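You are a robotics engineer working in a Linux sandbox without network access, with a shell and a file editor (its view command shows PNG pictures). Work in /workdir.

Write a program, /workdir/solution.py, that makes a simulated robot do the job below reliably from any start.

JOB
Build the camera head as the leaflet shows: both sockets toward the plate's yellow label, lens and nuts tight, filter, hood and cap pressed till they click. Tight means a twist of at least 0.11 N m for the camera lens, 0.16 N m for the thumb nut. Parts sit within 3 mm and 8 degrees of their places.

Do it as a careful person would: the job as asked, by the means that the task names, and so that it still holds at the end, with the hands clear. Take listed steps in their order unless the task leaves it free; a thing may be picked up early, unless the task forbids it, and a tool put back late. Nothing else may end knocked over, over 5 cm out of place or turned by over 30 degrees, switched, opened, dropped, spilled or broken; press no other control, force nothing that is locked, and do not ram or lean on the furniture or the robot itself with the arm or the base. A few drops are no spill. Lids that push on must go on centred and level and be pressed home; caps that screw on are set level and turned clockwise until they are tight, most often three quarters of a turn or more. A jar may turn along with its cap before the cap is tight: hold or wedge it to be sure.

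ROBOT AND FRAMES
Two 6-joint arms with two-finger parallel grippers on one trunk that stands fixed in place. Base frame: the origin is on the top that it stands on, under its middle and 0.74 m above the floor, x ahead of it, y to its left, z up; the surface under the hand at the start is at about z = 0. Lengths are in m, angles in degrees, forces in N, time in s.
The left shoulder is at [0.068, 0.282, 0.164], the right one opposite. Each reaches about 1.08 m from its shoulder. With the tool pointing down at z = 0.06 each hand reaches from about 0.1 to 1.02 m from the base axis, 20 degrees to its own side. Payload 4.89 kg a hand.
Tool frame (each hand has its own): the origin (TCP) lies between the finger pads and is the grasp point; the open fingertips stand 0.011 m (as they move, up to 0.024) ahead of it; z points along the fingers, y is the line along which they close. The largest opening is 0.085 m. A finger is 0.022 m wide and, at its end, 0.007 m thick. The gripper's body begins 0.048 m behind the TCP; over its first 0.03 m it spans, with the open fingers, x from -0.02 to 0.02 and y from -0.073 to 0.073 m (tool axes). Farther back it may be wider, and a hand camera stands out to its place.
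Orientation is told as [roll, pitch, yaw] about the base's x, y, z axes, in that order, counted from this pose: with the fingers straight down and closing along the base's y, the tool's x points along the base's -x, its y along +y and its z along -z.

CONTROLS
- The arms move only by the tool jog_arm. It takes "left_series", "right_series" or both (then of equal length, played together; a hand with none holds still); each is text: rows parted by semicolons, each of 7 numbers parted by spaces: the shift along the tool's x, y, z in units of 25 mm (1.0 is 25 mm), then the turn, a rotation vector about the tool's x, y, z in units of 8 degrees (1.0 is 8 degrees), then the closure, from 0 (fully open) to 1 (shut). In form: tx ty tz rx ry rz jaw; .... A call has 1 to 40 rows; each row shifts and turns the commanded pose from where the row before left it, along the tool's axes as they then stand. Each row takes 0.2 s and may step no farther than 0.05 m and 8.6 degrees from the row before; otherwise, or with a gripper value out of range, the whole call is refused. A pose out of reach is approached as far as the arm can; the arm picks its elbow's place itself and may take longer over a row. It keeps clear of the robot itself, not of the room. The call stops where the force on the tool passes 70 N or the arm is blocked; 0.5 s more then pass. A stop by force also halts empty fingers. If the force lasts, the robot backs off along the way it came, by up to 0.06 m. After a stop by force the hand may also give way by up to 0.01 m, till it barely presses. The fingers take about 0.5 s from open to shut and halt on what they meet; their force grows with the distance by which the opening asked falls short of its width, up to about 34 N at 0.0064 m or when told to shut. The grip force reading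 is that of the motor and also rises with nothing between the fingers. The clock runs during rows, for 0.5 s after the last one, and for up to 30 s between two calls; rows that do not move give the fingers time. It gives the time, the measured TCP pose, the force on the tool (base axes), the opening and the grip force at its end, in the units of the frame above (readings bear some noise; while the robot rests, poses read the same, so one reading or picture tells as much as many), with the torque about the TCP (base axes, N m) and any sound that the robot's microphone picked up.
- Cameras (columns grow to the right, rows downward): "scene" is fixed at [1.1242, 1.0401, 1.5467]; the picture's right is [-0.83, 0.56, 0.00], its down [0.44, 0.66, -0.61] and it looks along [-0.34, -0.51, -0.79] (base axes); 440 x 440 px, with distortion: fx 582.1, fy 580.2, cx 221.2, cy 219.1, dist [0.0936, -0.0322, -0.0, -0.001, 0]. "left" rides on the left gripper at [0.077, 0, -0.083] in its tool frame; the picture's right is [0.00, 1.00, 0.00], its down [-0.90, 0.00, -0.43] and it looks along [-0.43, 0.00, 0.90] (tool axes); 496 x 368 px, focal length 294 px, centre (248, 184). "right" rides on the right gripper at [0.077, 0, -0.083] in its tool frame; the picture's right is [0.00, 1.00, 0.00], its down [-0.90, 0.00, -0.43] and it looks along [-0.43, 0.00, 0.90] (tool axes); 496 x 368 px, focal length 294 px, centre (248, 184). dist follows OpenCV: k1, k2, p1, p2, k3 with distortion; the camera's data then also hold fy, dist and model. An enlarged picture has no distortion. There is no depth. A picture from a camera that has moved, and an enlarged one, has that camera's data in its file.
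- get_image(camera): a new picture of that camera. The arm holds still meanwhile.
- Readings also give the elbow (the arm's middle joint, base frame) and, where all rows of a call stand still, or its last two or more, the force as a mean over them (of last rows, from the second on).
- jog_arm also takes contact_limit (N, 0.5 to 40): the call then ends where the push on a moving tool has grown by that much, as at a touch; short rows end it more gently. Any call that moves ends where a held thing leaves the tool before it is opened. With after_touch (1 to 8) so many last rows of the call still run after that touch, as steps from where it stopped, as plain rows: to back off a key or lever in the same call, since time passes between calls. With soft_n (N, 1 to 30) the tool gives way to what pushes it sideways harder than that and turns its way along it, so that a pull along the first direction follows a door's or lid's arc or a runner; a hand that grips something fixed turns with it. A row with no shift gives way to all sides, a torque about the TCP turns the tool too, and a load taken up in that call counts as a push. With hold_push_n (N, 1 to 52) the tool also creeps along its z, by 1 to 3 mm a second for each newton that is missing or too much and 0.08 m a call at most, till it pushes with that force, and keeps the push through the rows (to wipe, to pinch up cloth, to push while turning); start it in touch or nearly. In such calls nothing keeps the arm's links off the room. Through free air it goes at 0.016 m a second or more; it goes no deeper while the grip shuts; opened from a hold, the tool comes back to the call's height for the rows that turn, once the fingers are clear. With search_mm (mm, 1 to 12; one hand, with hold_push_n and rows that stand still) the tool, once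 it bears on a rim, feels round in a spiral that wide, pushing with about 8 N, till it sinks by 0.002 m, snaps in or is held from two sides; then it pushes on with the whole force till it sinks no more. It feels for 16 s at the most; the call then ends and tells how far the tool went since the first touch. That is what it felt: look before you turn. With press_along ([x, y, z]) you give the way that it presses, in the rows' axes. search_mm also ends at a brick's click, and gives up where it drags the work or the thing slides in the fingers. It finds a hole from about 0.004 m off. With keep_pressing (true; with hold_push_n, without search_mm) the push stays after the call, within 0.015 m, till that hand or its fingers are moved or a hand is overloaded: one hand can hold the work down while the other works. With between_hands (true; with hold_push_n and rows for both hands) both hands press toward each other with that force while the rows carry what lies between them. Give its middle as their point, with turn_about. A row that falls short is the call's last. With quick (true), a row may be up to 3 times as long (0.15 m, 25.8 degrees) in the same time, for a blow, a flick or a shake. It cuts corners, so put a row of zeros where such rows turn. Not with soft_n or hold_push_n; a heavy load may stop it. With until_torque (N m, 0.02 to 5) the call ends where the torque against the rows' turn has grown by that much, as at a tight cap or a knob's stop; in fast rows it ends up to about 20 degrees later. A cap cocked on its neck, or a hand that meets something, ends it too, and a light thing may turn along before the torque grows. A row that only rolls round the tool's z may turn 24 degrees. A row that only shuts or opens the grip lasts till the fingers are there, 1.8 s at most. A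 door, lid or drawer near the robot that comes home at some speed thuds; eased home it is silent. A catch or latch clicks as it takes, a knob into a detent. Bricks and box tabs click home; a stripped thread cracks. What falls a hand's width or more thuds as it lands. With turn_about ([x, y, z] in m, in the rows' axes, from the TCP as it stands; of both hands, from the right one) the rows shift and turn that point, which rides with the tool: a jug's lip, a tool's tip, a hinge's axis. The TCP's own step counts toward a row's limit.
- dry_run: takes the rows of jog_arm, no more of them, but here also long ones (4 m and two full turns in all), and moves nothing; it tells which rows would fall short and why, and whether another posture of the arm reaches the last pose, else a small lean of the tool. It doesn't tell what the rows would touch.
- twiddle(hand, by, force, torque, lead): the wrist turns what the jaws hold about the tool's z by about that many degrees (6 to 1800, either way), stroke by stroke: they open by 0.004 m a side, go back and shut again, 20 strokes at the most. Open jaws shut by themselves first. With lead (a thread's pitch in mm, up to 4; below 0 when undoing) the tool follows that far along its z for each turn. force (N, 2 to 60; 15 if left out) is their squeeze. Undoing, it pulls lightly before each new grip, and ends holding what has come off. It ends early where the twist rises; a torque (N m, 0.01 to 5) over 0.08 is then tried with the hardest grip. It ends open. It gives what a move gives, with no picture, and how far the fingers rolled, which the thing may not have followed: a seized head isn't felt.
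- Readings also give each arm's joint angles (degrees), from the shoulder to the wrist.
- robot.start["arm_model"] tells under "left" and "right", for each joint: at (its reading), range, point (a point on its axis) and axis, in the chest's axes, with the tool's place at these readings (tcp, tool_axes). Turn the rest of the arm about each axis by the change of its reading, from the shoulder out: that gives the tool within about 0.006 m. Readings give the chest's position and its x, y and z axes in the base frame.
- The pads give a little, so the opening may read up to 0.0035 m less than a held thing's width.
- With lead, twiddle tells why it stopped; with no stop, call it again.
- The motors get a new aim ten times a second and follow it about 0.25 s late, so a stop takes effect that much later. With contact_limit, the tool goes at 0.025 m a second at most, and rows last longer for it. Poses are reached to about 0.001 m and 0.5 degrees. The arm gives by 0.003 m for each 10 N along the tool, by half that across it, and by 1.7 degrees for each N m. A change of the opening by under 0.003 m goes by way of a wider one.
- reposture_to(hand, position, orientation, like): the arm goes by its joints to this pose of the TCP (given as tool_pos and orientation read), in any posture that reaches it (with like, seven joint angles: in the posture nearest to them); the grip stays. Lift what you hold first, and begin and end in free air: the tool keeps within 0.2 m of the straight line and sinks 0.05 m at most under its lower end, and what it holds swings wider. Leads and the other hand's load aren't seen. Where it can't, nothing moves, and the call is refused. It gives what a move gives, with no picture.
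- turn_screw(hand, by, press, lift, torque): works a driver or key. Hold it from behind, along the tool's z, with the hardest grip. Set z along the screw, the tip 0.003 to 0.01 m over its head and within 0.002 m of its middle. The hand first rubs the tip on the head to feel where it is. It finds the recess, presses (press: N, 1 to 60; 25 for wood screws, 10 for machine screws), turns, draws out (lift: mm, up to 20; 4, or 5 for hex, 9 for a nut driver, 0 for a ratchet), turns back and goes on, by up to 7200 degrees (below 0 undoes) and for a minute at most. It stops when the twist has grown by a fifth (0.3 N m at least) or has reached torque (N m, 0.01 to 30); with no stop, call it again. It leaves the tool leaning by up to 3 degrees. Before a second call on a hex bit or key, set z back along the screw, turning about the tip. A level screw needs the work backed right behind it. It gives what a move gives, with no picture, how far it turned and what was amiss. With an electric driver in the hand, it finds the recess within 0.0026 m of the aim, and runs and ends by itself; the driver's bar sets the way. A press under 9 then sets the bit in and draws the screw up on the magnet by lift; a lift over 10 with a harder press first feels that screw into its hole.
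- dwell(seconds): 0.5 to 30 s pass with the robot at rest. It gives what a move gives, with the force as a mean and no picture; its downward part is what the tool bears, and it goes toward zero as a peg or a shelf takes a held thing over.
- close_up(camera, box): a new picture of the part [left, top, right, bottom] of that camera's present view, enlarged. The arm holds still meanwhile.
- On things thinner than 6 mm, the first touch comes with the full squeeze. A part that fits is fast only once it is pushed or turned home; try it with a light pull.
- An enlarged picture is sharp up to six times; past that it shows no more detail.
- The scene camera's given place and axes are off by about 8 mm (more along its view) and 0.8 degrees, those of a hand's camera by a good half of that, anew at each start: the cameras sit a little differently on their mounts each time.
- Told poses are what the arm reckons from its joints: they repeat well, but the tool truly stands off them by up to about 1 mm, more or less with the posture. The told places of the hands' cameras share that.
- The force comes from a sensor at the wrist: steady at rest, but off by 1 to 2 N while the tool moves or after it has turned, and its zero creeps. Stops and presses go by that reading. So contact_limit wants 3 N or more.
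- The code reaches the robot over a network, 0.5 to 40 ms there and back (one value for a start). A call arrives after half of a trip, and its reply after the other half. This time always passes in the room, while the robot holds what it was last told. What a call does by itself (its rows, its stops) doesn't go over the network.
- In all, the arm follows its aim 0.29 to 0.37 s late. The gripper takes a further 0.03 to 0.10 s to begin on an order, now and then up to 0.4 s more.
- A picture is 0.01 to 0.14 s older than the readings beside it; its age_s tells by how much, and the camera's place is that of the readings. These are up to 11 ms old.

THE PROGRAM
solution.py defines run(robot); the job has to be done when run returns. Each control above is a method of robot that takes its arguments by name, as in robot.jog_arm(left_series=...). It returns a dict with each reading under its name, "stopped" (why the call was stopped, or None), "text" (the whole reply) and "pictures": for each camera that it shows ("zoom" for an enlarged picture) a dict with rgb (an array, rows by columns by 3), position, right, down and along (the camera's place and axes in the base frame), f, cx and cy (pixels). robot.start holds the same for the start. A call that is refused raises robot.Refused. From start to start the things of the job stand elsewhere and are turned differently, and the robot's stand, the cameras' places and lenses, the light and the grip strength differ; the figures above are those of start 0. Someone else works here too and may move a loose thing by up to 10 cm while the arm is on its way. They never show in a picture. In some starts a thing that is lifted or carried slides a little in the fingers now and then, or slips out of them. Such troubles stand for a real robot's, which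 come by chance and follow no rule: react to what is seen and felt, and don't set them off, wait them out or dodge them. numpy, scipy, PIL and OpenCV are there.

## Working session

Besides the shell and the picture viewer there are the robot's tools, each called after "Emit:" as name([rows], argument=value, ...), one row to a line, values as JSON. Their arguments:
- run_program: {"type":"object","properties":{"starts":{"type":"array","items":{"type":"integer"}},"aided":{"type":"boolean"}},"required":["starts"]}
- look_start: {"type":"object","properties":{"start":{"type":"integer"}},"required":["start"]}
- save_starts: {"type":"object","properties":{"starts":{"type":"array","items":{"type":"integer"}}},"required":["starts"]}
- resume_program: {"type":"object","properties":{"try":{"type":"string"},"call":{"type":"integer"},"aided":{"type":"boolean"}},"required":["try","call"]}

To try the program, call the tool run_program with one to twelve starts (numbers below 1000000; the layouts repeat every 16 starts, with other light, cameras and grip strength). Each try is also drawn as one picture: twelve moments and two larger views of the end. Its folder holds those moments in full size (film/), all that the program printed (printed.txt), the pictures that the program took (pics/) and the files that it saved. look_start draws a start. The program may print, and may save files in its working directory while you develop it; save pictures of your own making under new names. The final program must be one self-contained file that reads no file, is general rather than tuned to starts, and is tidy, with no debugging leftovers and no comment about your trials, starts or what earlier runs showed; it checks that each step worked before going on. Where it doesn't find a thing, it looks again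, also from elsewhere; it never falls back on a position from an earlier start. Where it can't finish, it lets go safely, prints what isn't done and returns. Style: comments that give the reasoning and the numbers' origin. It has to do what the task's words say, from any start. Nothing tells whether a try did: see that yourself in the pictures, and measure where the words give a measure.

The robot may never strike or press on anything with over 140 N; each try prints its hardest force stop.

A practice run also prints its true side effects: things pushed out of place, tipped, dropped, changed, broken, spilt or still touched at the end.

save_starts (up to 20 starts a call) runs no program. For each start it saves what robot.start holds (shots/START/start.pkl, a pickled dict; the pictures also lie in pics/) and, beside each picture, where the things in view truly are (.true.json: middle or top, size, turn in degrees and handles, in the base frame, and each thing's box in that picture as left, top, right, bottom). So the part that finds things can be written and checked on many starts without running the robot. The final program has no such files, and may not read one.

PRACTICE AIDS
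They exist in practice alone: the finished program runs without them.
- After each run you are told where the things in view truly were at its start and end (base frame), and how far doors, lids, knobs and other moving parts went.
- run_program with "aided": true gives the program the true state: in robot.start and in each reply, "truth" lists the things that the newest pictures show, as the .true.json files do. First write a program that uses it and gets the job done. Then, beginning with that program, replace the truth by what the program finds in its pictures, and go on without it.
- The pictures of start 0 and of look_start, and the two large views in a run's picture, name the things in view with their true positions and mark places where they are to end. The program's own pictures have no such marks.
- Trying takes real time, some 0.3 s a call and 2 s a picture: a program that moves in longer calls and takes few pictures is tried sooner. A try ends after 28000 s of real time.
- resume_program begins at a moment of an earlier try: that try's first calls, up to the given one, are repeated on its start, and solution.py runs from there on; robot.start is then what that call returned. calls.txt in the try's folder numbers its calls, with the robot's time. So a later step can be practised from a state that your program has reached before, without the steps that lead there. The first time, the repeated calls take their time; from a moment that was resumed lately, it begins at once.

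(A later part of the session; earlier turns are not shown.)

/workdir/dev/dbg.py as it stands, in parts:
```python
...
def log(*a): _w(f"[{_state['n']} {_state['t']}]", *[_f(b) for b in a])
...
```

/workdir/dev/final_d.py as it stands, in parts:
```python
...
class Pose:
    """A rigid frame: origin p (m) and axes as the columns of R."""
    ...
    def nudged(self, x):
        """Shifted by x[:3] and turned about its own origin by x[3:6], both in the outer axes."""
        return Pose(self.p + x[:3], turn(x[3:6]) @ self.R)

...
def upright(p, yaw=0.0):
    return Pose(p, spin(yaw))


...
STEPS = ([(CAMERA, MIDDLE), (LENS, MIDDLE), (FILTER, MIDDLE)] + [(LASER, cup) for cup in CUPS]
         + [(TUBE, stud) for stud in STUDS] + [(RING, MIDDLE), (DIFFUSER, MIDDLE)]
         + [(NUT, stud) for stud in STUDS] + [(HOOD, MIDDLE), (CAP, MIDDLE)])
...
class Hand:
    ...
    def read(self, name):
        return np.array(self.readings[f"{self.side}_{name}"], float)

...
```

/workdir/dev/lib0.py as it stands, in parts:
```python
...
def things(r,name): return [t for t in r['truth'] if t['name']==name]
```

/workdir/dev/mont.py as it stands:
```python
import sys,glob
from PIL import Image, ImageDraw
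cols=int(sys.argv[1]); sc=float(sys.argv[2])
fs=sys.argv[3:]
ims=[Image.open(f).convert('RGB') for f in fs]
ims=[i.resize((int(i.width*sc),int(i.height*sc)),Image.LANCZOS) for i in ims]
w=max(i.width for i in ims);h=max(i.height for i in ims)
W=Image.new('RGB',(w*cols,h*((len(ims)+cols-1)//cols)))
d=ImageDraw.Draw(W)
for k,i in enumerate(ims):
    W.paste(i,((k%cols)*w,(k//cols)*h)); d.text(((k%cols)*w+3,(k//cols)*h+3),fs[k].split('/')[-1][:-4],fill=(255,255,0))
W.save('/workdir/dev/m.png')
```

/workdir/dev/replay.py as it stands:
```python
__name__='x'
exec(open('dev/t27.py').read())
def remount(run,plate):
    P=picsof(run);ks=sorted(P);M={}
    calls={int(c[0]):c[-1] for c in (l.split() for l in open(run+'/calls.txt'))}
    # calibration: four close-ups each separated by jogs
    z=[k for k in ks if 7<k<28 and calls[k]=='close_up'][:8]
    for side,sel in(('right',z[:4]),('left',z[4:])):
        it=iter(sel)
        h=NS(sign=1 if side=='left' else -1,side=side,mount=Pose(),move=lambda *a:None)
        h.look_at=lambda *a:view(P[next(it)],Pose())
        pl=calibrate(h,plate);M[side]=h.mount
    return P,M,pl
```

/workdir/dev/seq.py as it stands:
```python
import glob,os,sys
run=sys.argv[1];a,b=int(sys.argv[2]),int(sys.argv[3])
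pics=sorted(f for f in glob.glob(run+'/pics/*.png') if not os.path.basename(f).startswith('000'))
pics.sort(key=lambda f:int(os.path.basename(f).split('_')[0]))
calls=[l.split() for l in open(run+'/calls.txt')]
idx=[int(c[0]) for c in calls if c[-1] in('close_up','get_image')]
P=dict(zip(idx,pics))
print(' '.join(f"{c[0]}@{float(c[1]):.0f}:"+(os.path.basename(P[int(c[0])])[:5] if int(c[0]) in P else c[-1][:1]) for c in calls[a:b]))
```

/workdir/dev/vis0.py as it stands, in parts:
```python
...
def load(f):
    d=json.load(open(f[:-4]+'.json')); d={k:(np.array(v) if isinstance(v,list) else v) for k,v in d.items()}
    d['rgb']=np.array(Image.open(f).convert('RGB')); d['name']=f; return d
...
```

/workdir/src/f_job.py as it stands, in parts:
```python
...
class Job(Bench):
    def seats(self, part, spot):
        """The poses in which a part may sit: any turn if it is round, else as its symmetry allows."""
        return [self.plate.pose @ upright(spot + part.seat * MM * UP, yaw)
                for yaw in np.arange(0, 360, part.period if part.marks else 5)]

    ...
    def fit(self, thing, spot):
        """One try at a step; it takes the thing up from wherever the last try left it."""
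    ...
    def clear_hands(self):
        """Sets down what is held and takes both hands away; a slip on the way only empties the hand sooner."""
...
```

```bash
cd /workdir && cp solution.py dev/final_e.py; cat dev/build.sh dev/dbg.py; for s in 651 653 654; do echo == $s; grep twiddle runs/051_start$s/calls.txt | tr '\n' ';'; echo; done; python3 dev/seq.py runs/051_start654 360 470; ls runs | tail -60 | tr '\n' ' '
```

```text
#!/bin/bash
cd /workdir; cat src/a_vision.py src/a2_solids.py src/b_parts.py src/b2_locate.py src/c_hand.py src/d_cal.py src/e_grip.py src/e2_leaflet.py src/f_job.py dev/dbg.py "$@" > solution.py; python3 -c "exec(open('/workdir/solution.py').read())"; date


def _f(a):
    if isinstance(a, Pose):
        return f"<{(a.p/MM).round(1).tolist()} r{Rotation.from_matrix(a.R).as_rotvec(degrees=True).round(1).tolist()}>"
    if isinstance(a, np.ndarray): return str(a.round(2).tolist())
    if isinstance(a, (float, np.floating)): return f"{a:.2f}"
    if isinstance(a, (list, tuple)): return "(" + " ".join(_f(b) for b in a) + ")"
    return str(a)
_state = {"n": 0, "t": 0}
def _w(*a):
    with open("log.txt", "a") as f: print(*a, file=f)
def log(*a): _w(f"[{_state['n']} {_state['t']}]", *[_f(b) for b in a])
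_call = Hand.call
def call(self, control, **arguments):
    r = _call(self, control, **arguments)
    _state["n"] += 1; _state["t"] = r.get("t", _state["t"])
    if "truth" in r: _state["truth"] = r["truth"]
    extra = [l for l in r["text"].split("\n") if l.startswith(("heard", "stopped", "fingers", "row", "note", "fell"))]
    if control not in ("get_image", "close_up"):
        opt = {k: v for k, v in arguments.items() if not k.endswith("series")}
        p = self.pose
        _w(f"    ({_state['n']} {r['t']}) {self.side[0]} {control[:3]}{opt if opt else ''} p={_f((p.p/MM).round(1))} o={_f(self.read('orientation'))} F={_f(self.read('ft_force'))} w={self.opening:.1f}", " | ".join(e[:110] for e in extra), r["text"].replace("\n"," ")[:0] if control!="twiddle" else "T="+_f(self.read("torque")))
    return r
Hand.call = call
== 651
93 219.6 s twiddle;94 256.8 s twiddle;376 878.0 s twiddle;377 947.3 s twiddle;421 1091.4 s twiddle;422 1160.7 s twiddle;449 1263.9 s twiddle;450 1336.3 s twiddle;
== 653
111 219.4 s twiddle;112 264.6 s twiddle;384 890.0 s twiddle;385 951.4 s twiddle;386 986.0 s twiddle;408 1081.2 s twiddle;409 1149.7 s twiddle;463 1340.5 s twiddle;464 1408.3 s twiddle;
== 654
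94 210.9 s twiddle;95 245.8 s twiddle;350 805.0 s twiddle;351 875.8 s twiddle;373 971.6 s twiddle;374 1040.6 s twiddle;396 1136.9 s twiddle;397 1217.3 s twiddle;
361@887:402_z 362@895:j 363@895:404_z 364@896:j 365@896:406_z 366@898:j 367@899:j 368@899:409_z 369@908:j 370@909:j 371@910:j 372@911:j 373@972:t 374@1041:t 375@1042:j 376@1044:j 377@1044:420_z 378@1044:421_z 379@1048:j 380@1048:423_z 381@1049:j 382@1050:j 383@1052:j 384@1052:427_z 385@1059:j 386@1059:429_z 387@1060:j 388@1060:431_z 389@1062:j 390@1064:j 391@1064:434_z 392@1072:j 393@1074:j 394@1074:j 395@1075:j 396@1137:t 397@1217:t 398@1219:j 399@1221:j 400@1221:445_z 401@1221:446_z 402@1226:j 403@1231:j 404@1231:449_z 405@1235:j 406@1235:451_z 407@1236:j 408@1238:j 409@1240:j 410@1240:455_z 411@1245:j 412@1245:457_z 413@1246:j 414@1246:459_z 415@1247:j 416@1249:j 417@1250:j 418@1251:j 419@1252:j 420@1254:j 421@1255:j 422@1256:j 423@1258:j 424@1259:j 425@1261:j 426@1262:j 427@1264:j 428@1266:j 429@1268:j 430@1269:j 431@1271:j 432@1273:j 433@1275:j 434@1277:j 435@1278:j 436@1280:j 437@1280:482_z 438@1280:483_z 439@1285:j 440@1290:j 441@1290:487_z 442@1291:j 443@1293:j 444@1295:j 445@1295:491_z 446@1297:j 447@1297:493_z 448@1298:j 449@1298:495_z 450@1299:j 451@1302:j 452@1303:j 453@1304:j 454@1305:j 455@1306:j 456@1308:j 457@1309:j 458@1310:j 459@1312:j 460@1313:j 461@1315:j 462@1317:j 463@1318:j 464@1320:j 465@1321:j 466@1323:j 467@1325:j 468@1328:j 469@1329:j 470@1330:j
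041_start411 042_start411 043_start507 043_start508 043_start509 043_start510 044_start509 045_start608 045_start609 045_start610 045_start611 045_start612 045_start613 046_start609 046_start610 046_start613 047_start614 047_start615 047_start616 047_start617 047_start618 047_start619 047_start620 047_start621 048_start611 048_start619 049_start622 049_start623 049_start624 049_start625 049_start626 049_start627 049_start628 049_start629 049_start630 049_start635 050_start624 050_start640 050_start641 050_start642 050_start643 050_start644 050_start645 050_start646 050_start647 050_start648 050_start649 050_start650 051_start651 051_start652 051_start653 051_start654 051_start655 051_start656 051_start657 051_start658 051_start659 051_start660 051_start661 051_start662 
```

```bash
cd /workdir && cat dev/xlib.py; echo ------; cat dev/x22.py; echo -----; cat dev/x21.py; echo ----; grep -l "pop" runs/*/log.txt | tr '\n' ' '; echo; grep -h "heard" runs/*/log.txt | sed 's/.*heard/heard/' | cut -c1-100 | sort | uniq -c | sort -rn | head -20
```

```text
def truth(r,name): return [t for t in r['truth'] if t['name']==name]
def show(h,tag,r=None):
    p=h.pose
    extra=[l for l in (r['text'].split('\n') if r else []) if not l.startswith(('t:','left_','right_','chest','left j','right j'))]
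    print(f"[{h.robot._n}] {tag}: t={h.readings['t']} p={(p.p/MM).round(1).tolist()} o={h.read('orientation').tolist()} F={h.read('ft_force').tolist()} M={h.read('torque').tolist()} w={h.opening/MM:.1f} g={h.read('finger_force')}",' | '.join(extra)[:400])
def jawfor(w): return float(np.clip(1-w/85,0,1))
def tr(h,name):
    r=h.robot.get_image(camera='scene')
    print('   truth',[(t['centre'],t['yaw'],t['tilt'],t['foot_top_z']) for t in truth(r,name)])
def pick(h,part,pose,yaw,off=np.zeros(3),gap=14,safe=0.19):
    z=part.tips*MM+tip_ahead(part.width*MM)
    g=pose(off)+z*UP
    p=h.pose;p.p[2]=max(p.p[2],safe)
    h.move(p,tool([*g[:2],safe],yaw),tool(g+UP*0.06,yaw),jaw=jawfor(part.width+gap))
    top=pose.p+UP*part.height*MM*.7
    v=h.look(top,(2*part.radius+22+part.height*.5)*MM)
    f=search(v,part.zones,pose.p,0.012,0.5*MM)
    new,share=fit_pose([v],part.outline,Pose(f[0][1],pose.R),(3,3,.1,.05,.05,5 if part.marks else .01))
    print(part.name,'search',round(f[0][0],2),'fit',(new.p/MM).round(2),round(new.yaw,2),round(share,2),'moved',((new.p-pose.p)/MM).round(1))
    if part.marks: yaw+=new.yaw-pose.yaw
    g=new(off)+z*UP
    r=h.move(tool(g+UP*0.04,yaw),tool(g,yaw),step=0.012);show(h,'down',r)
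    r=h.still(4,jaw=1);show(h,'shut',r)
    held=h.pose.inv()@new
    inhand(h,part,held)
    r=h.move(tool([*g[:2],safe+ (0.05 if part is TUBE else 0)],yaw),step=0.03);show(h,'lift',r)
    return held
def inhand(h,part,held):
    pose=h.pose@held
    v=h.look(pose.p+UP*part.height*MM*.6,(2*part.radius+14+part.height*.5)*MM)
    new,share=fit_pose([v],part.outline,pose,(2,2,2,2,2,3 if part.marks else .01))
    d=pose.inv()@new
    print('   inhand',part.name,(d.p/MM).round(2),Rotation.from_matrix(d.R).as_rotvec(degrees=True).round(2),round(share,2),'held',(held.p/MM).round(2))
    return h.pose.inv()@new
def carry(h,part,held,target,yaw,above):
    # target: the part's foot pose
    R=tool([0,0,0],yaw).R
    g=Pose(target.p-R@held.p,R)
    z=max(h.pose.p[2],0.15+held.p[2])
    h.move(Pose([*h.pose.p[:2],z],h.pose.R),Pose([*g.p[:2],z],R),g.shifted(UP*above),step=0.03)
    inhand(h,part,held)
    show(h,'over');print('   aim',(g.p/MM).round(1))
    return g
def lower(h,g,depth=0.002,limit=4):
    r=h.move(g.shifted(-UP*depth),step=0.002,contact_limit=limit);show(h,'lower',r)
    print('   foot over seat',((h.pose.p-g.p)/MM).round(2))
def release(h,part,gap=10,up=0.19):
    r=h.still(3,jaw=jawfor(part.width+gap));show(h,'open',r)
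    p=h.pose;p.p[2]=max(up,p.p[2]+0.04);r=h.move(p,step=0.02)

def setup(robot):
    rd=dict(robot.start)
    L=Hand(robot,'left',rd);R=Hand(robot,'right',rd)
    for h,c in((L,[-1.39,3.24,3.26,.088,.149,-.004]),(R,[-2.69,.78,12.38,-.363,-.187,.251])):
        h.mount=Pose().nudged(np.array(c)*[MM,MM,MM,.017453,.017453,.017453]);h.jaw=jawfor(h.opening/MM)
    return L,R,upright([.51217,.09787,0],-9.43)
------

_lower = Job.lower
def lower(self, hand, over, aside):
    if self.load.part is TUBE and _state.setdefault("drops", 0) < 2:
        _state["drops"] += 1
        hand.move(over(45), step=0.003, contact_limit=7)
        hand.still(4, jaw=closure(24)); hand.still(3, jaw=SHUT)
        print("opening", hand.opening)
        if _state["drops"] == 2:
            raise Setback("forced carry")
        self.check_load()
    return _lower(self, hand, over, aside)
Job.lower = lower

def run(robot):
    job = Job(robot)
    job.prepare()
    for number in (5, 6, 7, 8):
        for _ in range(3):
            try:
                job.fit(job.things[number], STEPS[number][1])
                break
            except Setback as s:
                print(number, "setback", s); log("SETBACK", s)
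                job.clear_hands()
    print([t.fitted for t in job.things])
    job.clear_hands()
-----

def run(robot):
    job = Job(robot)
    job.prepare()
    try:
        job.fit(job.things[0], MIDDLE)
    except Setback as s:
        print("setback", s)
----
runs/025_start301/log.txt runs/030_start411/log.txt runs/034_start411/log.txt runs/036_start411/log.txt runs/038_start411/log.txt runs/041_start411/log.txt 
    132 heard: thud 
     52 heard: snap
     51 heard: snap 
     14 heard: snap | stopped in row 7 (right hand): the force on the tool changed by as much as was asked; 
     13 heard: snap | stopped in row 6 (right hand): the force on the tool changed by as much as was asked; 
      9 heard: pop 
      6 heard: thud, thud 
      2 heard: thud | stopped in row 16 (right hand): the held thing left the tool; the commanded pose is no
      2 heard: thud | stopped in row 10 (right hand): the held thing left the tool; the commanded pose is no
      2 heard: snap | stopped in row 4 (right hand): the force on the tool changed by as much as was asked; 
      1 heard: thud, thud, thud, thud 
      1 heard: thud | stopped in row 26 (left hand): the held thing left the tool; the commanded pose is now
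      1 heard: thud | stopped in row 20 (left hand): the held thing left the tool; the commanded pose is now
      1 heard: thud | stopped in row 18 (right hand): the held thing left the tool; the commanded pose is no
      1 heard: thud | stopped in row 17 (left hand): the held thing left the tool; the commanded pose is now
      1 heard: thud | stopped in row 12 (left hand): the held thing left the tool; the commanded pose is now
      1 heard: thud | stopped in row 11 (right hand): the held thing left the tool; the commanded pose is no
      1 heard: thud | stopped in row 11 (left hand): the held thing left the tool; the commanded pose is now
      1 heard: thud | stopped in row 10 (left hand): the held thing left the tool; the commanded pose is now
      1 heard: snap, pop 
```

```bash
cd /workdir && P=runs/051_start654/pics; python3 dev/mont.py 3 0.7 $P/457_z*.png $P/459_z*.png $P/482_z*.png $P/483_z*.png $P/491_z*.png $P/493_z*.png; python3 dev/seq.py runs/051_start654 95 125; echo; python3 dev/seq.py runs/051_start651 94 190; echo; python3 dev/seq.py runs/051_start653 112 145;
```

```text
96@248:j 97@249:j 98@249:118_z 99@249:119_z 100@253:j 101@253:121_z 102@254:j 103@256:j 104@258:j 105@258:125_z 106@263:j 107@263:128_z 108@264:j 109@264:130_z 110@266:j 111@268:j 112@269:j 113@270:j 114@272:j 115@272:136_z 116@272:137_z 117@277:j 118@282:j 119@282:141_z 120@284:j 121@284:143_z 122@286:j 123@288:j 124@289:j 125@289:147_z

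95@258:j 96@262:j 97@262:119_z 98@262:120_z 99@266:j 100@266:122_z 101@268:j 102@270:j 103@272:j 104@272:127_z 105@273:j 106@278:j 107@283:j 108@284:131_z 109@287:j 110@287:134_r 111@294:j 112@294:136_r 113@298:j 114@298:138_z 115@302:j 116@302:140_z 117@307:j 118@307:143_z 119@322:j 120@322:145_z 121@323:j 122@326:j 123@327:j 124@327:150_z 125@329:j 126@334:j 127@339:j 128@339:154_z 129@343:j 130@343:157_r 131@349:j 132@349:159_r 133@353:j 134@353:161_z 135@357:j 136@357:163_z 137@362:j 138@362:166_z 139@377:j 140@377:168_z 141@378:j 142@380:j 143@382:j 144@382:173_z 145@384:j 146@389:j 147@394:j 148@394:177_z 149@398:j 150@398:179_r 151@404:j 152@404:182_r 153@408:j 154@408:184_z 155@412:j 156@412:186_z 157@418:j 158@418:188_z 159@432:j 160@432:191_z 161@433:j 162@435:j 163@437:j 164@437:195_z 165@442:j 166@442:197_z 167@443:j 168@443:199_z 169@445:j 170@447:j 171@448:j 172@450:j 173@454:j 174@454:205_z 175@454:206_z 176@460:j 177@464:j 178@464:210_z 179@467:j 180@467:212_z 181@468:j 182@470:j 183@472:j 184@472:216_z 185@475:j 186@475:218_z 187@477:j 188@477:220_z 189@479:j 190@481:j

113@266:j 114@268:j 115@268:138_z 116@268:139_z 117@272:j 118@272:141_z 119@273:j 120@276:j 121@277:j 122@277:145_z 123@281:j 124@281:148_z 125@282:j 126@282:150_z 127@284:j 128@286:j 129@287:j 130@288:j 131@290:j 132@290:156_z 133@290:157_z 134@295:j 135@299:j 136@299:161_z 137@302:j 138@302:163_z 139@303:j 140@305:j 141@306:j 142@306:167_z 143@314:j 144@314:169_z 145@316:j
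```

View /workdir/dev/m.png

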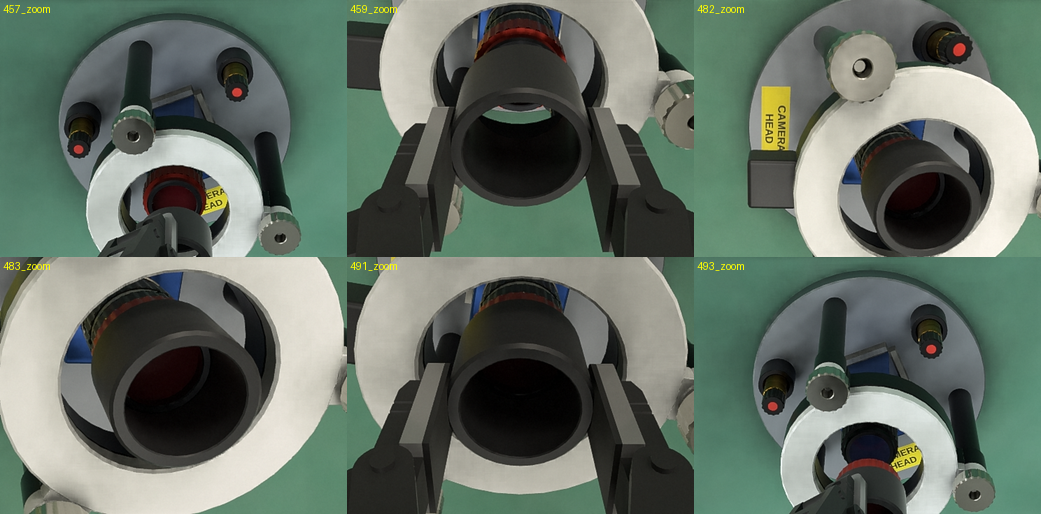

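```bash
cd /workdir && for r in 025_start301 030_start411 041_start411; do echo == $r; grep -n -B7 -A3 "pop" runs/$r/log.txt | cut -c1-190 | head -40; done
```

```text
== 025_start301
504-[444 1216.2] pressed 134.14 
505-    (445 1218.1) r jog p=[445.1, 103.0, 157.6] o=[0.0, -0.3, 111.5] F=[-0.2, -0.1, -0.5] w=59.2  
506-    (446 1219.2) r jog p=[445.9, 102.1, 189.5] o=[0.0, -0.3, 111.5] F=[0.1, 0.4, -0.6] w=59.2  
507-    (447 1220.4) r jog p=[445.9, 102.1, 189.4] o=[0.0, -0.3, 111.5] F=[0.0, 0.2, -0.6] w=24.4  
508-    (448 1221.6) r jog p=[445.9, 102.3, 177.5] o=[0.0, -0.3, 111.5] F=[0.5, 0.2, 0.1] w=24.4  
509-    (449 1223.7) r jog{'contact_limit': 12} p=[446.0, 102.5, 169.6] o=[-0.1, -0.3, 111.5] F=[-1.1, -0.8, 10.3] w=24.4  
510-[449 1223.7] press 12 [0.86, -0.5, -0.08] 
511:    (450 1225.5) r jog{'contact_limit': 25} p=[445.8, 103.1, 168.3] o=[-0.1, -0.3, 111.5] F=[-0.9, -1.0, 15.1] w=24.1 heard: snap, pop 
512:[450 1225.5] press 25 [0.66, 0.1, -1.38] heard: snap, pop
513-    (451 1227.1) r jog p=[445.8, 102.9, 199.9] o=[-0.1, -0.3, 111.5] F=[-0.3, -0.9, -0.3] w=24.1  
514-    (452 1229.0) r jog p=[504.8, 93.3, 219.8] o=[0.0, -0.2, 81.4] F=[0.4, -1.1, 0.3] w=84.7  
515-[453 1229.0] plate <[445.4, 103.0, -0.0] r[0.0, -0.0, -8.8]> 0.49
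== 030_start411
572-    (506 1253.7) r jog p=[480.1, 109.8, 184.8] o=[0.3, -0.3, 81.7] F=[0.8, -0.7, 1.9] w=50.8  
573-[507 1253.7] watch <[478.9, 111.6, 0.0] r[-0.0, -0.0, -38.4]> 0.34
574-    (508 1254.5) r jog p=[480.1, 109.6, 182.4] o=[-0.1, 0.0, 81.6] F=[0.7, -0.6, 1.8] w=50.8  
575-[509 1254.5] hold cap same 0.70 [-0.14, 0.04, -0.08, -0.03, -0.16, 0.0] moved 0.71 [-0.33, 0.01, 0.17, -0.17, -0.49, -0.0]
576-    (510 1256.1) r jog p=[480.0, 109.7, 169.6] o=[-0.1, 0.0, 81.6] F=[0.1, -0.5, 1.4] w=50.8  
577-    (511 1258.1) r jog{'contact_limit': 5.0} p=[480.4, 109.8, 161.5] o=[-0.1, 0.0, 81.6] F=[-0.2, -0.7, 0.1] w=50.8 stopped in row 7 (right hand): the force on the tool changed by as muc
578-[511 1258.1] lower 138.92
579:    (512 1259.9) r jog{'contact_limit': 9} p=[480.1, 110.2, 156.7] o=[-0.1, -0.1, 81.6] F=[0.4, 1.3, 1.5] w=50.8 heard: pop, snap | stopped in row 5 (right hand): the force on the tool c
580:[512 1259.9] pressed 134.12 heard: pop, snap
581-    (513 1260.9) r jog p=[480.9, 109.4, 156.8] o=[-0.1, -0.1, 81.6] F=[0.1, 0.8, 0.2] w=59.2  
582-    (514 1262.1) r jog p=[481.0, 109.7, 199.6] o=[-0.1, -0.1, 81.6] F=[0.2, 0.2, -0.3] w=59.2  
583-    (515 1263.9) r jog p=[527.1, 73.6, 219.6] o=[0.1, -0.2, 52.2] F=[0.1, 1.9, -0.9] w=85.2  
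== 041_start411
8-    (8 1266.1) r jog p=[486.1, 117.9, 171.5] o=[-4.7, -5.1, 82.3] F=[0.3, -0.7, 4.0] w=0.0  
9-    (9 1266.9) r jog p=[486.2, 118.0, 171.1] o=[-4.8, -5.1, 82.3] F=[0.0, -0.8, 7.7] w=0.0  
10-    (10 1267.7) r jog p=[486.4, 118.1, 171.0] o=[-4.8, -5.1, 82.3] F=[-0.3, -0.7, 8.5] w=0.0  
11-    (11 1268.5) r jog p=[486.6, 118.3, 170.9] o=[-4.8, -5.1, 82.3] F=[-0.5, -1.4, 9.5] w=0.0  
12-    (12 1269.3) r jog p=[486.6, 118.0, 170.3] o=[-4.9, -5.1, 82.3] F=[1.0, -0.7, 11.1] w=0.0  
13-    (13 1270.1) r jog p=[486.9, 118.3, 170.2] o=[-4.8, -5.1, 82.3] F=[-1.0, -1.1, 11.9] w=0.0  
14-    (14 1271.1) r jog p=[486.5, 118.3, 169.8] o=[-5.0, -5.2, 82.3] F=[0.2, -0.1, 16.6] w=0.0 heard: snap 
15:    (15 1272.1) r jog p=[486.6, 118.2, 169.0] o=[-5.1, -5.1, 82.3] F=[0.3, -0.9, 20.9] w=0.0 heard: pop, pop 
16-    (16 1274.3) r jog p=[486.2, 118.2, 175.8] o=[-4.7, -5.1, 82.3] F=[0.4, -0.5, 2.3] w=0.0  
17-    (17 1275.2) r jog p=[489.7, 118.4, 175.9] o=[-4.7, -5.1, 82.3] F=[-0.5, -0.6, 2.2] w=0.0  
18-    (18 1276.4) r jog p=[489.7, 118.4, 175.9] o=[-4.7, -5.1, 82.3] F=[-0.4, -1.0, 2.5] w=0.0  
19-    (19 1278.0) r jog p=[490.7, 118.4, 170.2] o=[-4.7, -5.1, 82.3] F=[0.1, -1.4, 6.1] w=0.0 heard: snap 
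20:    (20 1279.0) r jog p=[491.2, 118.6, 169.8] o=[-4.8, -5.1, 82.3] F=[-0.3, -1.4, 9.8] w=0.0 heard: pop 
21-    (21 1280.6) r jog p=[490.6, 118.2, 175.9] o=[-4.7, -5.1, 82.3] F=[0.3, -0.6, 1.6] w=0.0 heard: snap 
22-    (22 1281.4) r jog p=[480.8, 109.8, 189.5] o=[0.0, 0.2, 82.1] F=[0.6, -0.8, 1.8] w=0.0  
23-    (23 1282.2) r jog p=[480.9, 110.1, 198.2] o=[0.1, 0.2, 82.1] F=[0.1, -0.3, 1.8] w=0.0  
```

```bash
cd /workdir && cat runs/041_start411/log.txt | cut -c1-150 | head -8; cat runs/042_start411/log.txt | cut -c1-150 | head -50; python3 dev/seq.py runs/051_start651 449 470; python3 dev/seq.py runs/051_start653 463 490; cat > dev/y3.py <<'EOF'
exec(open('dev/replay.py').read())
for s,(x,y,t) in {651:(.481,.109,65),653:(.446,.104,83),654:(.512,.097,81)}.items():
    P,M,pl=remount(f'runs/051_start{s}',upright([x,y,0],t-90))
    print(s,{k:np.r_[m.p,Rotation.from_matrix(m.R).as_rotvec()].round(6).tolist() for k,m in M.items()})
EOF
python3 dev/y3.py 2>&1 | tail -3
```

```text
    (1 1257.7) r jog p=[480.9, 109.8, 163.4] o=[-0.1, 0.1, 81.6] F=[-0.8, -1.6, 5.9] w=50.8  
    (2 1259.2) r jog p=[480.8, 109.7, 163.3] o=[-0.1, 0.1, 81.6] F=[-0.2, -0.8, 2.3] w=59.2  
    (3 1260.2) r jog p=[479.7, 110.3, 189.8] o=[-0.1, 0.0, 81.6] F=[0.1, -0.2, 1.0] w=59.2  
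    (4 1261.4) r jog p=[479.7, 110.3, 189.5] o=[-0.1, 0.1, 82.1] F=[0.7, -0.5, 1.9] w=0.0  
    (5 1262.6) r jog p=[479.7, 110.1, 174.9] o=[-0.1, 0.1, 82.1] F=[0.0, -0.4, 2.4] w=0.0  
    (6 1263.7) r jog p=[485.7, 117.6, 176.3] o=[-4.7, -5.1, 82.3] F=[-0.3, -0.4, 2.7] w=0.0  
    (7 1264.9) r jog p=[485.8, 117.7, 176.2] o=[-4.7, -5.1, 82.3] F=[-0.4, -1.1, 2.8] w=0.0  
    (8 1266.1) r jog p=[486.1, 117.9, 171.5] o=[-4.7, -5.1, 82.3] F=[0.3, -0.7, 4.0] w=0.0  
    (1 1260.9) r jog p=[480.5, 108.9, 157.1] o=[-0.1, -0.1, 81.6] F=[0.4, 1.0, -0.1] w=59.2  
    (2 1261.9) r jog p=[480.1, 109.0, 189.6] o=[0.2, 0.2, 81.6] F=[0.3, 0.4, -0.1] w=59.2  
    (3 1262.9) r jog p=[480.1, 109.0, 189.5] o=[0.2, 0.3, 81.6] F=[0.2, 0.3, -0.1] w=24.4  
    (4 1264.2) r jog p=[480.4, 109.1, 175.1] o=[0.2, 0.3, 81.6] F=[-0.1, 0.5, -0.4] w=24.4  
    (5 1265.8) r jog p=[480.6, 109.1, 169.4] o=[0.2, 0.2, 81.6] F=[-0.2, 0.2, 4.7] w=24.4  
    (6 1266.8) r jog p=[480.7, 109.3, 197.7] o=[0.2, 0.2, 81.6] F=[-0.1, 0.5, 0.0] w=24.4  
    (7 1267.8) r jog p=[480.7, 109.3, 197.6] o=[0.2, 0.2, 81.6] F=[0.2, 0.7, -0.1] w=59.2  
    (8 1269.4) r jog p=[480.4, 109.2, 157.7] o=[0.2, 0.2, 81.6] F=[-0.1, 0.5, 0.2] w=59.2  
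    (9 1271.2) r jog p=[480.2, 109.3, 158.1] o=[0.2, 0.2, 81.6] F=[0.3, 0.2, -0.2] w=50.8  
    (10 1272.1) r jog p=[480.2, 109.3, 158.1] o=[0.2, 0.2, 81.6] F=[-0.1, 0.0, -0.6] w=50.8  
    (11 1273.1) r jog p=[480.2, 109.3, 158.1] o=[0.2, 0.2, 81.6] F=[0.3, 0.0, -0.6] w=50.8  
    (12 1273.9) r jog p=[480.2, 109.3, 158.1] o=[0.2, 0.2, 81.6] F=[-0.1, 0.2, -0.2] w=50.8  
    (13 1274.9) r jog p=[480.2, 109.3, 158.1] o=[0.2, 0.2, 81.6] F=[-0.1, 0.2, -0.5] w=50.8  
    (14 1275.7) r jog p=[480.2, 109.3, 158.1] o=[0.2, 0.2, 81.6] F=[0.3, 0.1, 0.2] w=50.8  
    (15 1276.7) r jog p=[480.2, 109.3, 158.1] o=[0.2, 0.2, 81.6] F=[0.2, 0.6, -0.1] w=50.8  
    (16 1277.5) r jog p=[480.2, 109.3, 158.1] o=[0.2, 0.2, 81.6] F=[0.6, 0.6, -0.4] w=50.8  
    (17 1278.5) r jog p=[480.2, 109.3, 158.1] o=[0.2, 0.2, 81.6] F=[0.3, 0.8, 0.3] w=50.8  
    (18 1279.3) r jog p=[480.2, 109.3, 158.1] o=[0.2, 0.2, 81.6] F=[0.5, 0.3, 0.6] w=50.8  
    (19 1280.3) r jog p=[480.2, 109.3, 158.1] o=[0.2, 0.2, 81.6] F=[0.5, 0.3, 0.1] w=50.8  
    (20 1281.2) r jog p=[480.2, 109.2, 159.4] o=[0.2, 0.2, 81.6] F=[-0.5, 0.8, 0.7] w=50.8  
    (21 1282.2) r jog p=[480.2, 109.2, 159.4] o=[0.2, 0.2, 81.6] F=[-0.2, 1.0, 0.6] w=50.8  
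    (22 1283.0) r jog p=[480.3, 109.3, 159.1] o=[0.2, 0.2, 81.6] F=[-0.4, 0.4, 1.8] w=50.8  
    (23 1284.0) r jog p=[480.2, 109.3, 158.9] o=[0.2, 0.2, 81.6] F=[-0.1, 0.5, 1.5] w=50.8  
    (24 1284.8) r jog p=[480.2, 109.2, 158.9] o=[0.2, 0.2, 81.6] F=[-0.3, 0.3, 1.7] w=50.8  
    (25 1285.8) r jog p=[480.2, 109.2, 158.9] o=[0.2, 0.2, 81.6] F=[-0.1, 0.4, 1.9] w=50.8  
    (26 1286.6) r jog p=[480.2, 109.2, 158.9] o=[0.2, 0.2, 81.6] F=[0.0, 0.4, 1.8] w=50.8  
    (27 1287.6) r jog p=[480.2, 109.2, 158.9] o=[0.2, 0.2, 81.6] F=[0.0, 0.2, 1.5] w=50.8  
    (28 1288.5) r jog p=[480.2, 109.5, 158.3] o=[0.2, 0.2, 81.6] F=[0.4, 0.7, 0.3] w=50.8  
    (29 1289.5) r jog p=[480.2, 109.5, 158.3] o=[0.2, 0.2, 81.6] F=[0.2, 0.5, 0.4] w=50.8  
    (30 1290.3) r jog p=[480.2, 109.5, 158.2] o=[0.2, 0.2, 81.6] F=[0.3, 0.4, 1.9] w=50.8  
    (31 1291.3) r jog p=[480.2, 109.5, 158.2] o=[0.1, 0.2, 81.6] F=[0.8, 0.2, 2.2] w=50.8  
    (32 1292.1) r jog p=[480.2, 109.5, 158.2] o=[0.1, 0.2, 81.6] F=[0.3, 0.2, 2.1] w=50.8  
    (33 1293.1) r jog p=[480.2, 109.5, 158.2] o=[0.1, 0.2, 81.6] F=[0.7, 0.1, 2.2] w=50.8  
    (34 1294.1) r jog p=[480.2, 109.6, 158.2] o=[0.1, 0.2, 96.9] F=[0.3, 0.5, 2.8] w=50.8  
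    (35 1295.1) r jog p=[480.2, 109.6, 158.2] o=[0.1, 0.2, 97.0] F=[0.5, 0.6, 2.7] w=50.8  
    (36 1296.1) r jog p=[480.1, 109.8, 158.2] o=[0.1, 0.1, 111.9] F=[-0.6, -0.1, 3.7] w=50.8  
    (37 1297.1) r jog p=[480.1, 109.8, 158.2] o=[0.1, 0.1, 112.0] F=[-0.4, -0.2, 3.6] w=50.8  
    (38 1299.3) r jog p=[480.0, 109.6, 158.2] o=[-0.2, 0.2, 52.0] F=[0.4, 0.6, 2.3] w=50.8  
    (39 1300.3) r jog p=[480.1, 109.6, 158.2] o=[-0.2, 0.2, 51.9] F=[0.2, 0.6, 2.6] w=50.8  
    (40 1301.8) r jog p=[480.1, 109.5, 158.2] o=[0.0, 0.2, 81.5] F=[-0.2, 0.6, 3.6] w=50.8  
    (41 1302.8) r jog p=[480.1, 109.5, 158.2] o=[0.0, 0.2, 81.6] F=[-0.1, 0.4, 3.2] w=50.8  
    (42 1303.6) r jog p=[480.1, 109.5, 158.2] o=[0.0, 0.2, 81.6] F=[0.2, 0.6, 2.8] w=50.8  
    (43 1304.6) r jog p=[480.1, 109.5, 158.2] o=[0.0, 0.2, 81.6] F=[0.0, 0.5, 3.1] w=50.8  
    (44 1305.4) r jog p=[480.1, 109.5, 158.2] o=[0.0, 0.2, 81.6] F=[0.1, 0.4, 3.0] w=50.8  
    (45 1306.4) r jog p=[480.1, 109.5, 158.2] o=[0.0, 0.2, 81.6] F=[0.0, 0.5, 2.7] w=50.8  
    (46 1307.2) r jog p=[479.9, 109.8, 158.2] o=[-0.2, 0.3, 81.6] F=[0.5, -0.8, 3.1] w=50.8  
    (47 1308.2) r jog p=[479.9, 109.9, 158.2] o=[-0.2, 0.3, 81.6] F=[0.5, -0.3, 3.0] w=50.8  
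    (48 1309.0) r jog p=[479.8, 109.2, 158.0] o=[-0.2, 0.1, 81.6] F=[1.4, 1.4, 3.4] w=50.8  
    (49 1310.0) r jog p=[479.7, 109.2, 158.0] o=[-0.2, 0.1, 81.6] F=[1.0, 1.8, 2.9] w=50.8  
    (50 1310.8) r jog p=[479.7, 109.2, 158.0] o=[-0.2, 0.1, 81.6] F=[1.1, 1.4, 3.2] w=50.8  
450@1336:t 451@1338:j 452@1339:j 453@1339:502_z 454@1339:503_z 455@1344:j 456@1349:j 457@1349:506_z 458@1353:j 459@1353:508_z 460@1354:j 461@1356:j 462@1358:j 463@1358:512_z 464@1363:j 465@1363:514_z 466@1364:j 467@1364:516_z 468@1365:j 469@1367:j 470@1369:j
464@1408:t 465@1410:j 466@1411:j 467@1411:518_z 468@1411:519_z 469@1416:j 470@1420:j 471@1420:522_z 472@1424:j 473@1424:524_z 474@1425:j 475@1427:j 476@1429:j 477@1429:528_z 478@1434:j 479@1434:530_z 480@1435:j 481@1435:532_z 482@1436:j 483@1438:j 484@1439:j 485@1439:536_z 486@1440:j 487@1442:j 488@1444:j 489@1444:540_z 490@1445:j
651 {'right': [0.001223, 0.006994, -0.01617, 0.007471, 0.003905, -0.000428], 'left': [-0.000315, 0.007378, -0.010115, 0.008102, -0.01022, 0.0016]}
653 {'right': [-0.001335, 0.008251, 0.001228, 0.006722, 0.007099, -0.004712], 'left': [-0.001577, 0.001144, 0.002414, 0.007619, 0.000671, 0.009515]}
654 {'right': [-0.001478, 0.004004, -0.003894, 0.003699, 0.002446, -0.005203], 'left': [0.000538, 0.000132, -0.002166, 0.003018, 0.02061, 0.002207]}
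```

```bash
cd /workdir && cat dev/xh.py; echo ----; head -30 dev/x19.py; grep -n "def cloud" -B2 -A12 src/*.py | head -30
```

```text
class X:
    def __init__(self, robot, xy, side="right"):
        readings = dict(robot.start)
        readings.setdefault("arm_model", {"right": {"point": [[0.06, -0.42, 0]]}, "left": {"point": [[0.06, 0.42, 0]]}})
        readings.setdefault("chest position", [0, 0, 0.164])
        self.robot, self.h = robot, Hand(robot, side, readings)
        self.yaw, self.xy = tool_yaw(self.h.pose), np.array([*xy, 0])
        self.home = tool(self.xy + 0.158 * UP, self.yaw)

    def tell(self, what):
        h = self.h
        r = self.robot.get_image(camera="scene")
        T = r["truth"]
        T = T["things"] if isinstance(T, dict) else T
        if isinstance(T, dict): T = sum(T.values(), [])
        Z = {t["name"]: (round(t["centre"][2] / MM), t.get("tilt")) for t in T}
        print(what, h.heard.replace("heard: ", "*"), "".join(l for l in r["text"].splitlines() if "heard" in l), round(h.pose.p[2] / MM, 1), h.read("ft_force")[2], *[f"{z[0]}/{z[1]}" for n in ("camera lens", "lens filter", "lens hood", "lens cap") if (z := Z.get(n))])
        h.heard = ""
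        return Z

    def grip(self):
        h = self.h
        h.move(self.home.shifted(0.04 * UP), step=0.02) if h.pose.p[2] > 0.165 else None
        h.still(jaw=closure(59))
        h.move(self.home, step=0.008)
        h.still(2, jaw=SHUT)

    def top(self, opening):
        return tool(self.xy + (133.5 + 12 + tip_ahead(opening)) * MM * UP, self.yaw)

    def over(self, opening):
        h = self.h
        h.still(jaw=closure(59)) if h.pose.p[2] < 0.165 else None
        h.move(self.top(opening).shifted(0.02 * UP), step=0.02)
        h.still(jaw=closure(opening))
        h.move(self.top(opening).shifted(0.006 * UP), step=0.006)

    def push(self, opening, mm, d=(0, 0), **kw):
        self.h.move(self.top(opening).shifted(np.array([*d, -mm]) * MM), step=0.002, **kw)

    def pull(self):
        self.grip()
        self.h.move(self.home.shifted(3 * MM * UP), step=0.002)
        Z = self.tell("PULL")
        self.h.move(self.home.shifted(0.5 * MM * UP), step=0.002)
        self.h.still(jaw=closure(59))
        return Z["camera lens"][0] > 81


_call1 = Hand.call
def _call2(self, control, **arguments):
    r = _call1(self, control, **arguments)
    self.heard += "".join(l for l in r["text"].splitlines() if l.startswith("heard"))
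    return r
Hand.call = _call2
Hand.heard = ""
----


def run(robot):
    x = X(robot, (0.4453, 0.1040)); h = x.h
    x.xy = h.pose.p * [1, 1, 0]
    x.home = tool(x.xy + h.pose.p[2] * UP, x.yaw)
    x.tell("start")
    x.pull()
    x.tell("after")
    x.over(24)
    for mm in (-1, 0, 2, 3, 4, 5, 6, 8):
        x.push(24, mm)
        x.tell(f"push {mm}")
    x.over(24)
    x.tell("off")
    x.pull()
    h.move(x.home.shifted(0.04 * UP), step=0.01)
src/b2_locate.py-4-
src/b2_locate.py-5-@cache
src/b2_locate.py:6:def cloud(part, step):
src/b2_locate.py-7-    """Points (m) on the part's surface, the number of each one's colour class, and those classes."""
src/b2_locate.py-8-    colours = sorted({solid.colour for solid in part.solids})
src/b2_locate.py-9-    shells = [(points := solid.points(step))[solid.depth(points) < 0.01] for solid in part.solids]
src/b2_locate.py-10-    return (np.vstack(shells) * MM,
src/b2_locate.py-11-            np.repeat([colours.index(solid.colour) for solid in part.solids], [len(s) for s in shells]), colours)
src/b2_locate.py-12-
src/b2_locate.py-13-
src/b2_locate.py-14-def contours(part, eye):
src/b2_locate.py-15-    """The edges of the part's solids that an eye (m, in the part's frame) can see."""
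src/b2_locate.py-16-    edges = np.vstack([solid.edges(eye) for solid in part.solids])
src/b2_locate.py-17-    toward = eye - edges[:, :3]
src/b2_locate.py-18-    toward /= np.linalg.norm(toward, axis=1, keepdims=True)
```

```bash
cd /workdir && cat > dev/z0.py <<'EOF'


_SET = {
 651: (1344, (.479,.111,52), (.637,-.231), (.594,-.143), {'right': [0.001223, 0.006994, -0.01617, 0.007471, 0.003905, -0.000428], 'left': [-0.000315, 0.007378, -0.010115, 0.008102, -0.01022, 0.0016]}),
 653: (1416, (.448,.103,77), (.605,-.178), (.561,-.084), {'right': [-0.001335, 0.008251, 0.001228, 0.006722, 0.007099, -0.004712], 'left': [-0.001577, 0.001144, 0.002414, 0.007619, 0.000671, 0.009515]}),
 654: (1226, (.512,.097,76), (.632,-.233), (.604,-.127), {'right': [-0.001478, 0.004004, -0.003894, 0.003699, 0.002446, -0.005203], 'left': [0.000538, 0.000132, -0.002166, 0.003018, 0.02061, 0.002207]})}
def resumed(robot):
    robot.start.setdefault("arm_model", {"right": {"point": [[0.068, -0.282, 0]]}, "left": {"point": [[0.068, 0.282, 0]]}})
    robot.start.setdefault("chest position", [0, 0, 0.164])
    t, (x, y, a), hood, cap, M = min(_SET.values(), key=lambda s: abs(s[0] - robot.start["t"]))
    job = Job(robot)
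    for h in (job.left, job.right): h.mount = Pose().nudged(np.array(M[h.side]))
    job.plate.pose = upright([x, y, 0], a - 90)
    job.leaflet = job.leaflet_home = upright([0.28, 0.1, 0])
    for thing, (part, spot) in list(zip(job.things, STEPS))[:13]:
        thing.pose, thing.fitted = job.seats(part, spot)[0], True
    job.things[13].pose, job.things[14].pose = upright([*hood, 0]), upright([*cap, 0])
    job.right.catches = 1
    return job
def steps(job, numbers, tries=1):
    for n in numbers:
        for _ in range(tries):
            try:
                job.fit(job.things[n], STEPS[n][1]); break
            except Setback as s:
                print(n, s); log("SETBACK", s); job.clear_hands()
        else: return
EOF
cat > dev/z1.py <<'EOF'
def run(robot):
    job = resumed(robot)
    steps(job, (13, 14))
EOF
dev/build.sh dev/z0.py dev/z1.py; python3 - <<'EOF'
import pickle,glob
d=pickle.load(open(glob.glob('/workdir/shots/*/start.pkl')[0],'rb')); print(d['arm_model']['right']['point'][0],d['chest position'])
EOF
```

```text
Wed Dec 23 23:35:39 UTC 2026
[0.06, -0.42, 0.0] [0.0, -0.0001, 0.1641]
```

```bash
cd /workdir && sed -i 's/\[\[0.068, -0.282, 0\]\]/[[0.06, -0.42, 0]]/; s/\[\[0.068, 0.282, 0\]\]/[[0.06, 0.42, 0]]/' dev/z0.py && dev/build.sh dev/z0.py dev/z1.py
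```

```text
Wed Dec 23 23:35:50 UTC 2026
```

Emit:
resume_program(try="051_start654", call=402)

```text
start 654: the program ran to its end; ended at 1280 s after 41 calls; force stops 0; side effects: none; picture: runs/052_start654/film.png
truly, at the start (base frame, m): head plate middle [0.512, 0.097, 0.065], turned 81.0 degrees; inspection camera middle [0.484, -0.042, 0.024], turned 99.0 degrees; line laser middle [0.57, 0.227, 0.023], turned 114.0 degrees; line laser middle [0.516, 0.238, 0.023], turned 60.0 degrees; spacer tube middle [0.4, -0.225, 0.05], turned 90.0 degrees; spacer tube middle [0.4, -0.17, 0.05], turned 90.0 degrees; spacer tube middle [0.4, -0.115, 0.05], turned 90.0 degrees; ring light middle [0.413, 0.318, 0.009], turned 91.0 degrees; diffuser ring middle [0.41, 0.508, 0.005], turned 108.0 degrees; camera lens middle [0.493, -0.128, 0.023], turned 101.0 degrees; lens filter middle [0.477, -0.227, 0.008], turned 91.0 degrees; lens hood middle [0.632, -0.233, 0.016], turned 115.0 degrees; lens cap middle [0.604, -0.127, 0.006], turned 71.0 degrees; thumb nut middle [0.539, 0.4, 0.007], turned 60.0 degrees; thumb nut middle [0.65, 0.322, 0.007], turned 93.0 degrees; thumb nut middle [0.587, 0.35, 0.007], turned 91.0 degrees
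truly, at the end (base frame, m): head plate middle [0.512, 0.096, 0.065], turned 76.0 degrees; inspection camera middle [0.519, 0.094, 0.038], turned 76.0 degrees; line laser middle [0.468, 0.051, 0.037], turned -109.0 degrees; line laser middle [0.494, 0.157, 0.037], turned -119.0 degrees; spacer tube middle [0.451, 0.111, 0.055], turned 166.0 degrees; spacer tube middle [0.53, 0.036, 0.055], turned 94.0 degrees; spacer tube middle [0.556, 0.141, 0.055], turned 101.0 degrees; ring light middle [0.513, 0.096, 0.106], turned 76.0 degrees; diffuser ring middle [0.515, 0.087, 0.119], turned -164.0 degrees; camera lens middle [0.512, 0.096, 0.081], turned -133.0 degrees; lens filter middle [0.512, 0.096, 0.106], turned 122.0 degrees; lens hood middle [0.512, 0.096, 0.126], turned 157.0 degrees; lens cap middle [0.512, 0.096, 0.141], turned 117.0 degrees; thumb nut middle [0.555, 0.142, 0.131], turned -7.0 degrees; thumb nut middle [0.529, 0.036, 0.131], turned 28.0 degrees; thumb nut middle [0.451, 0.111, 0.131], turned 24.0 degrees
```

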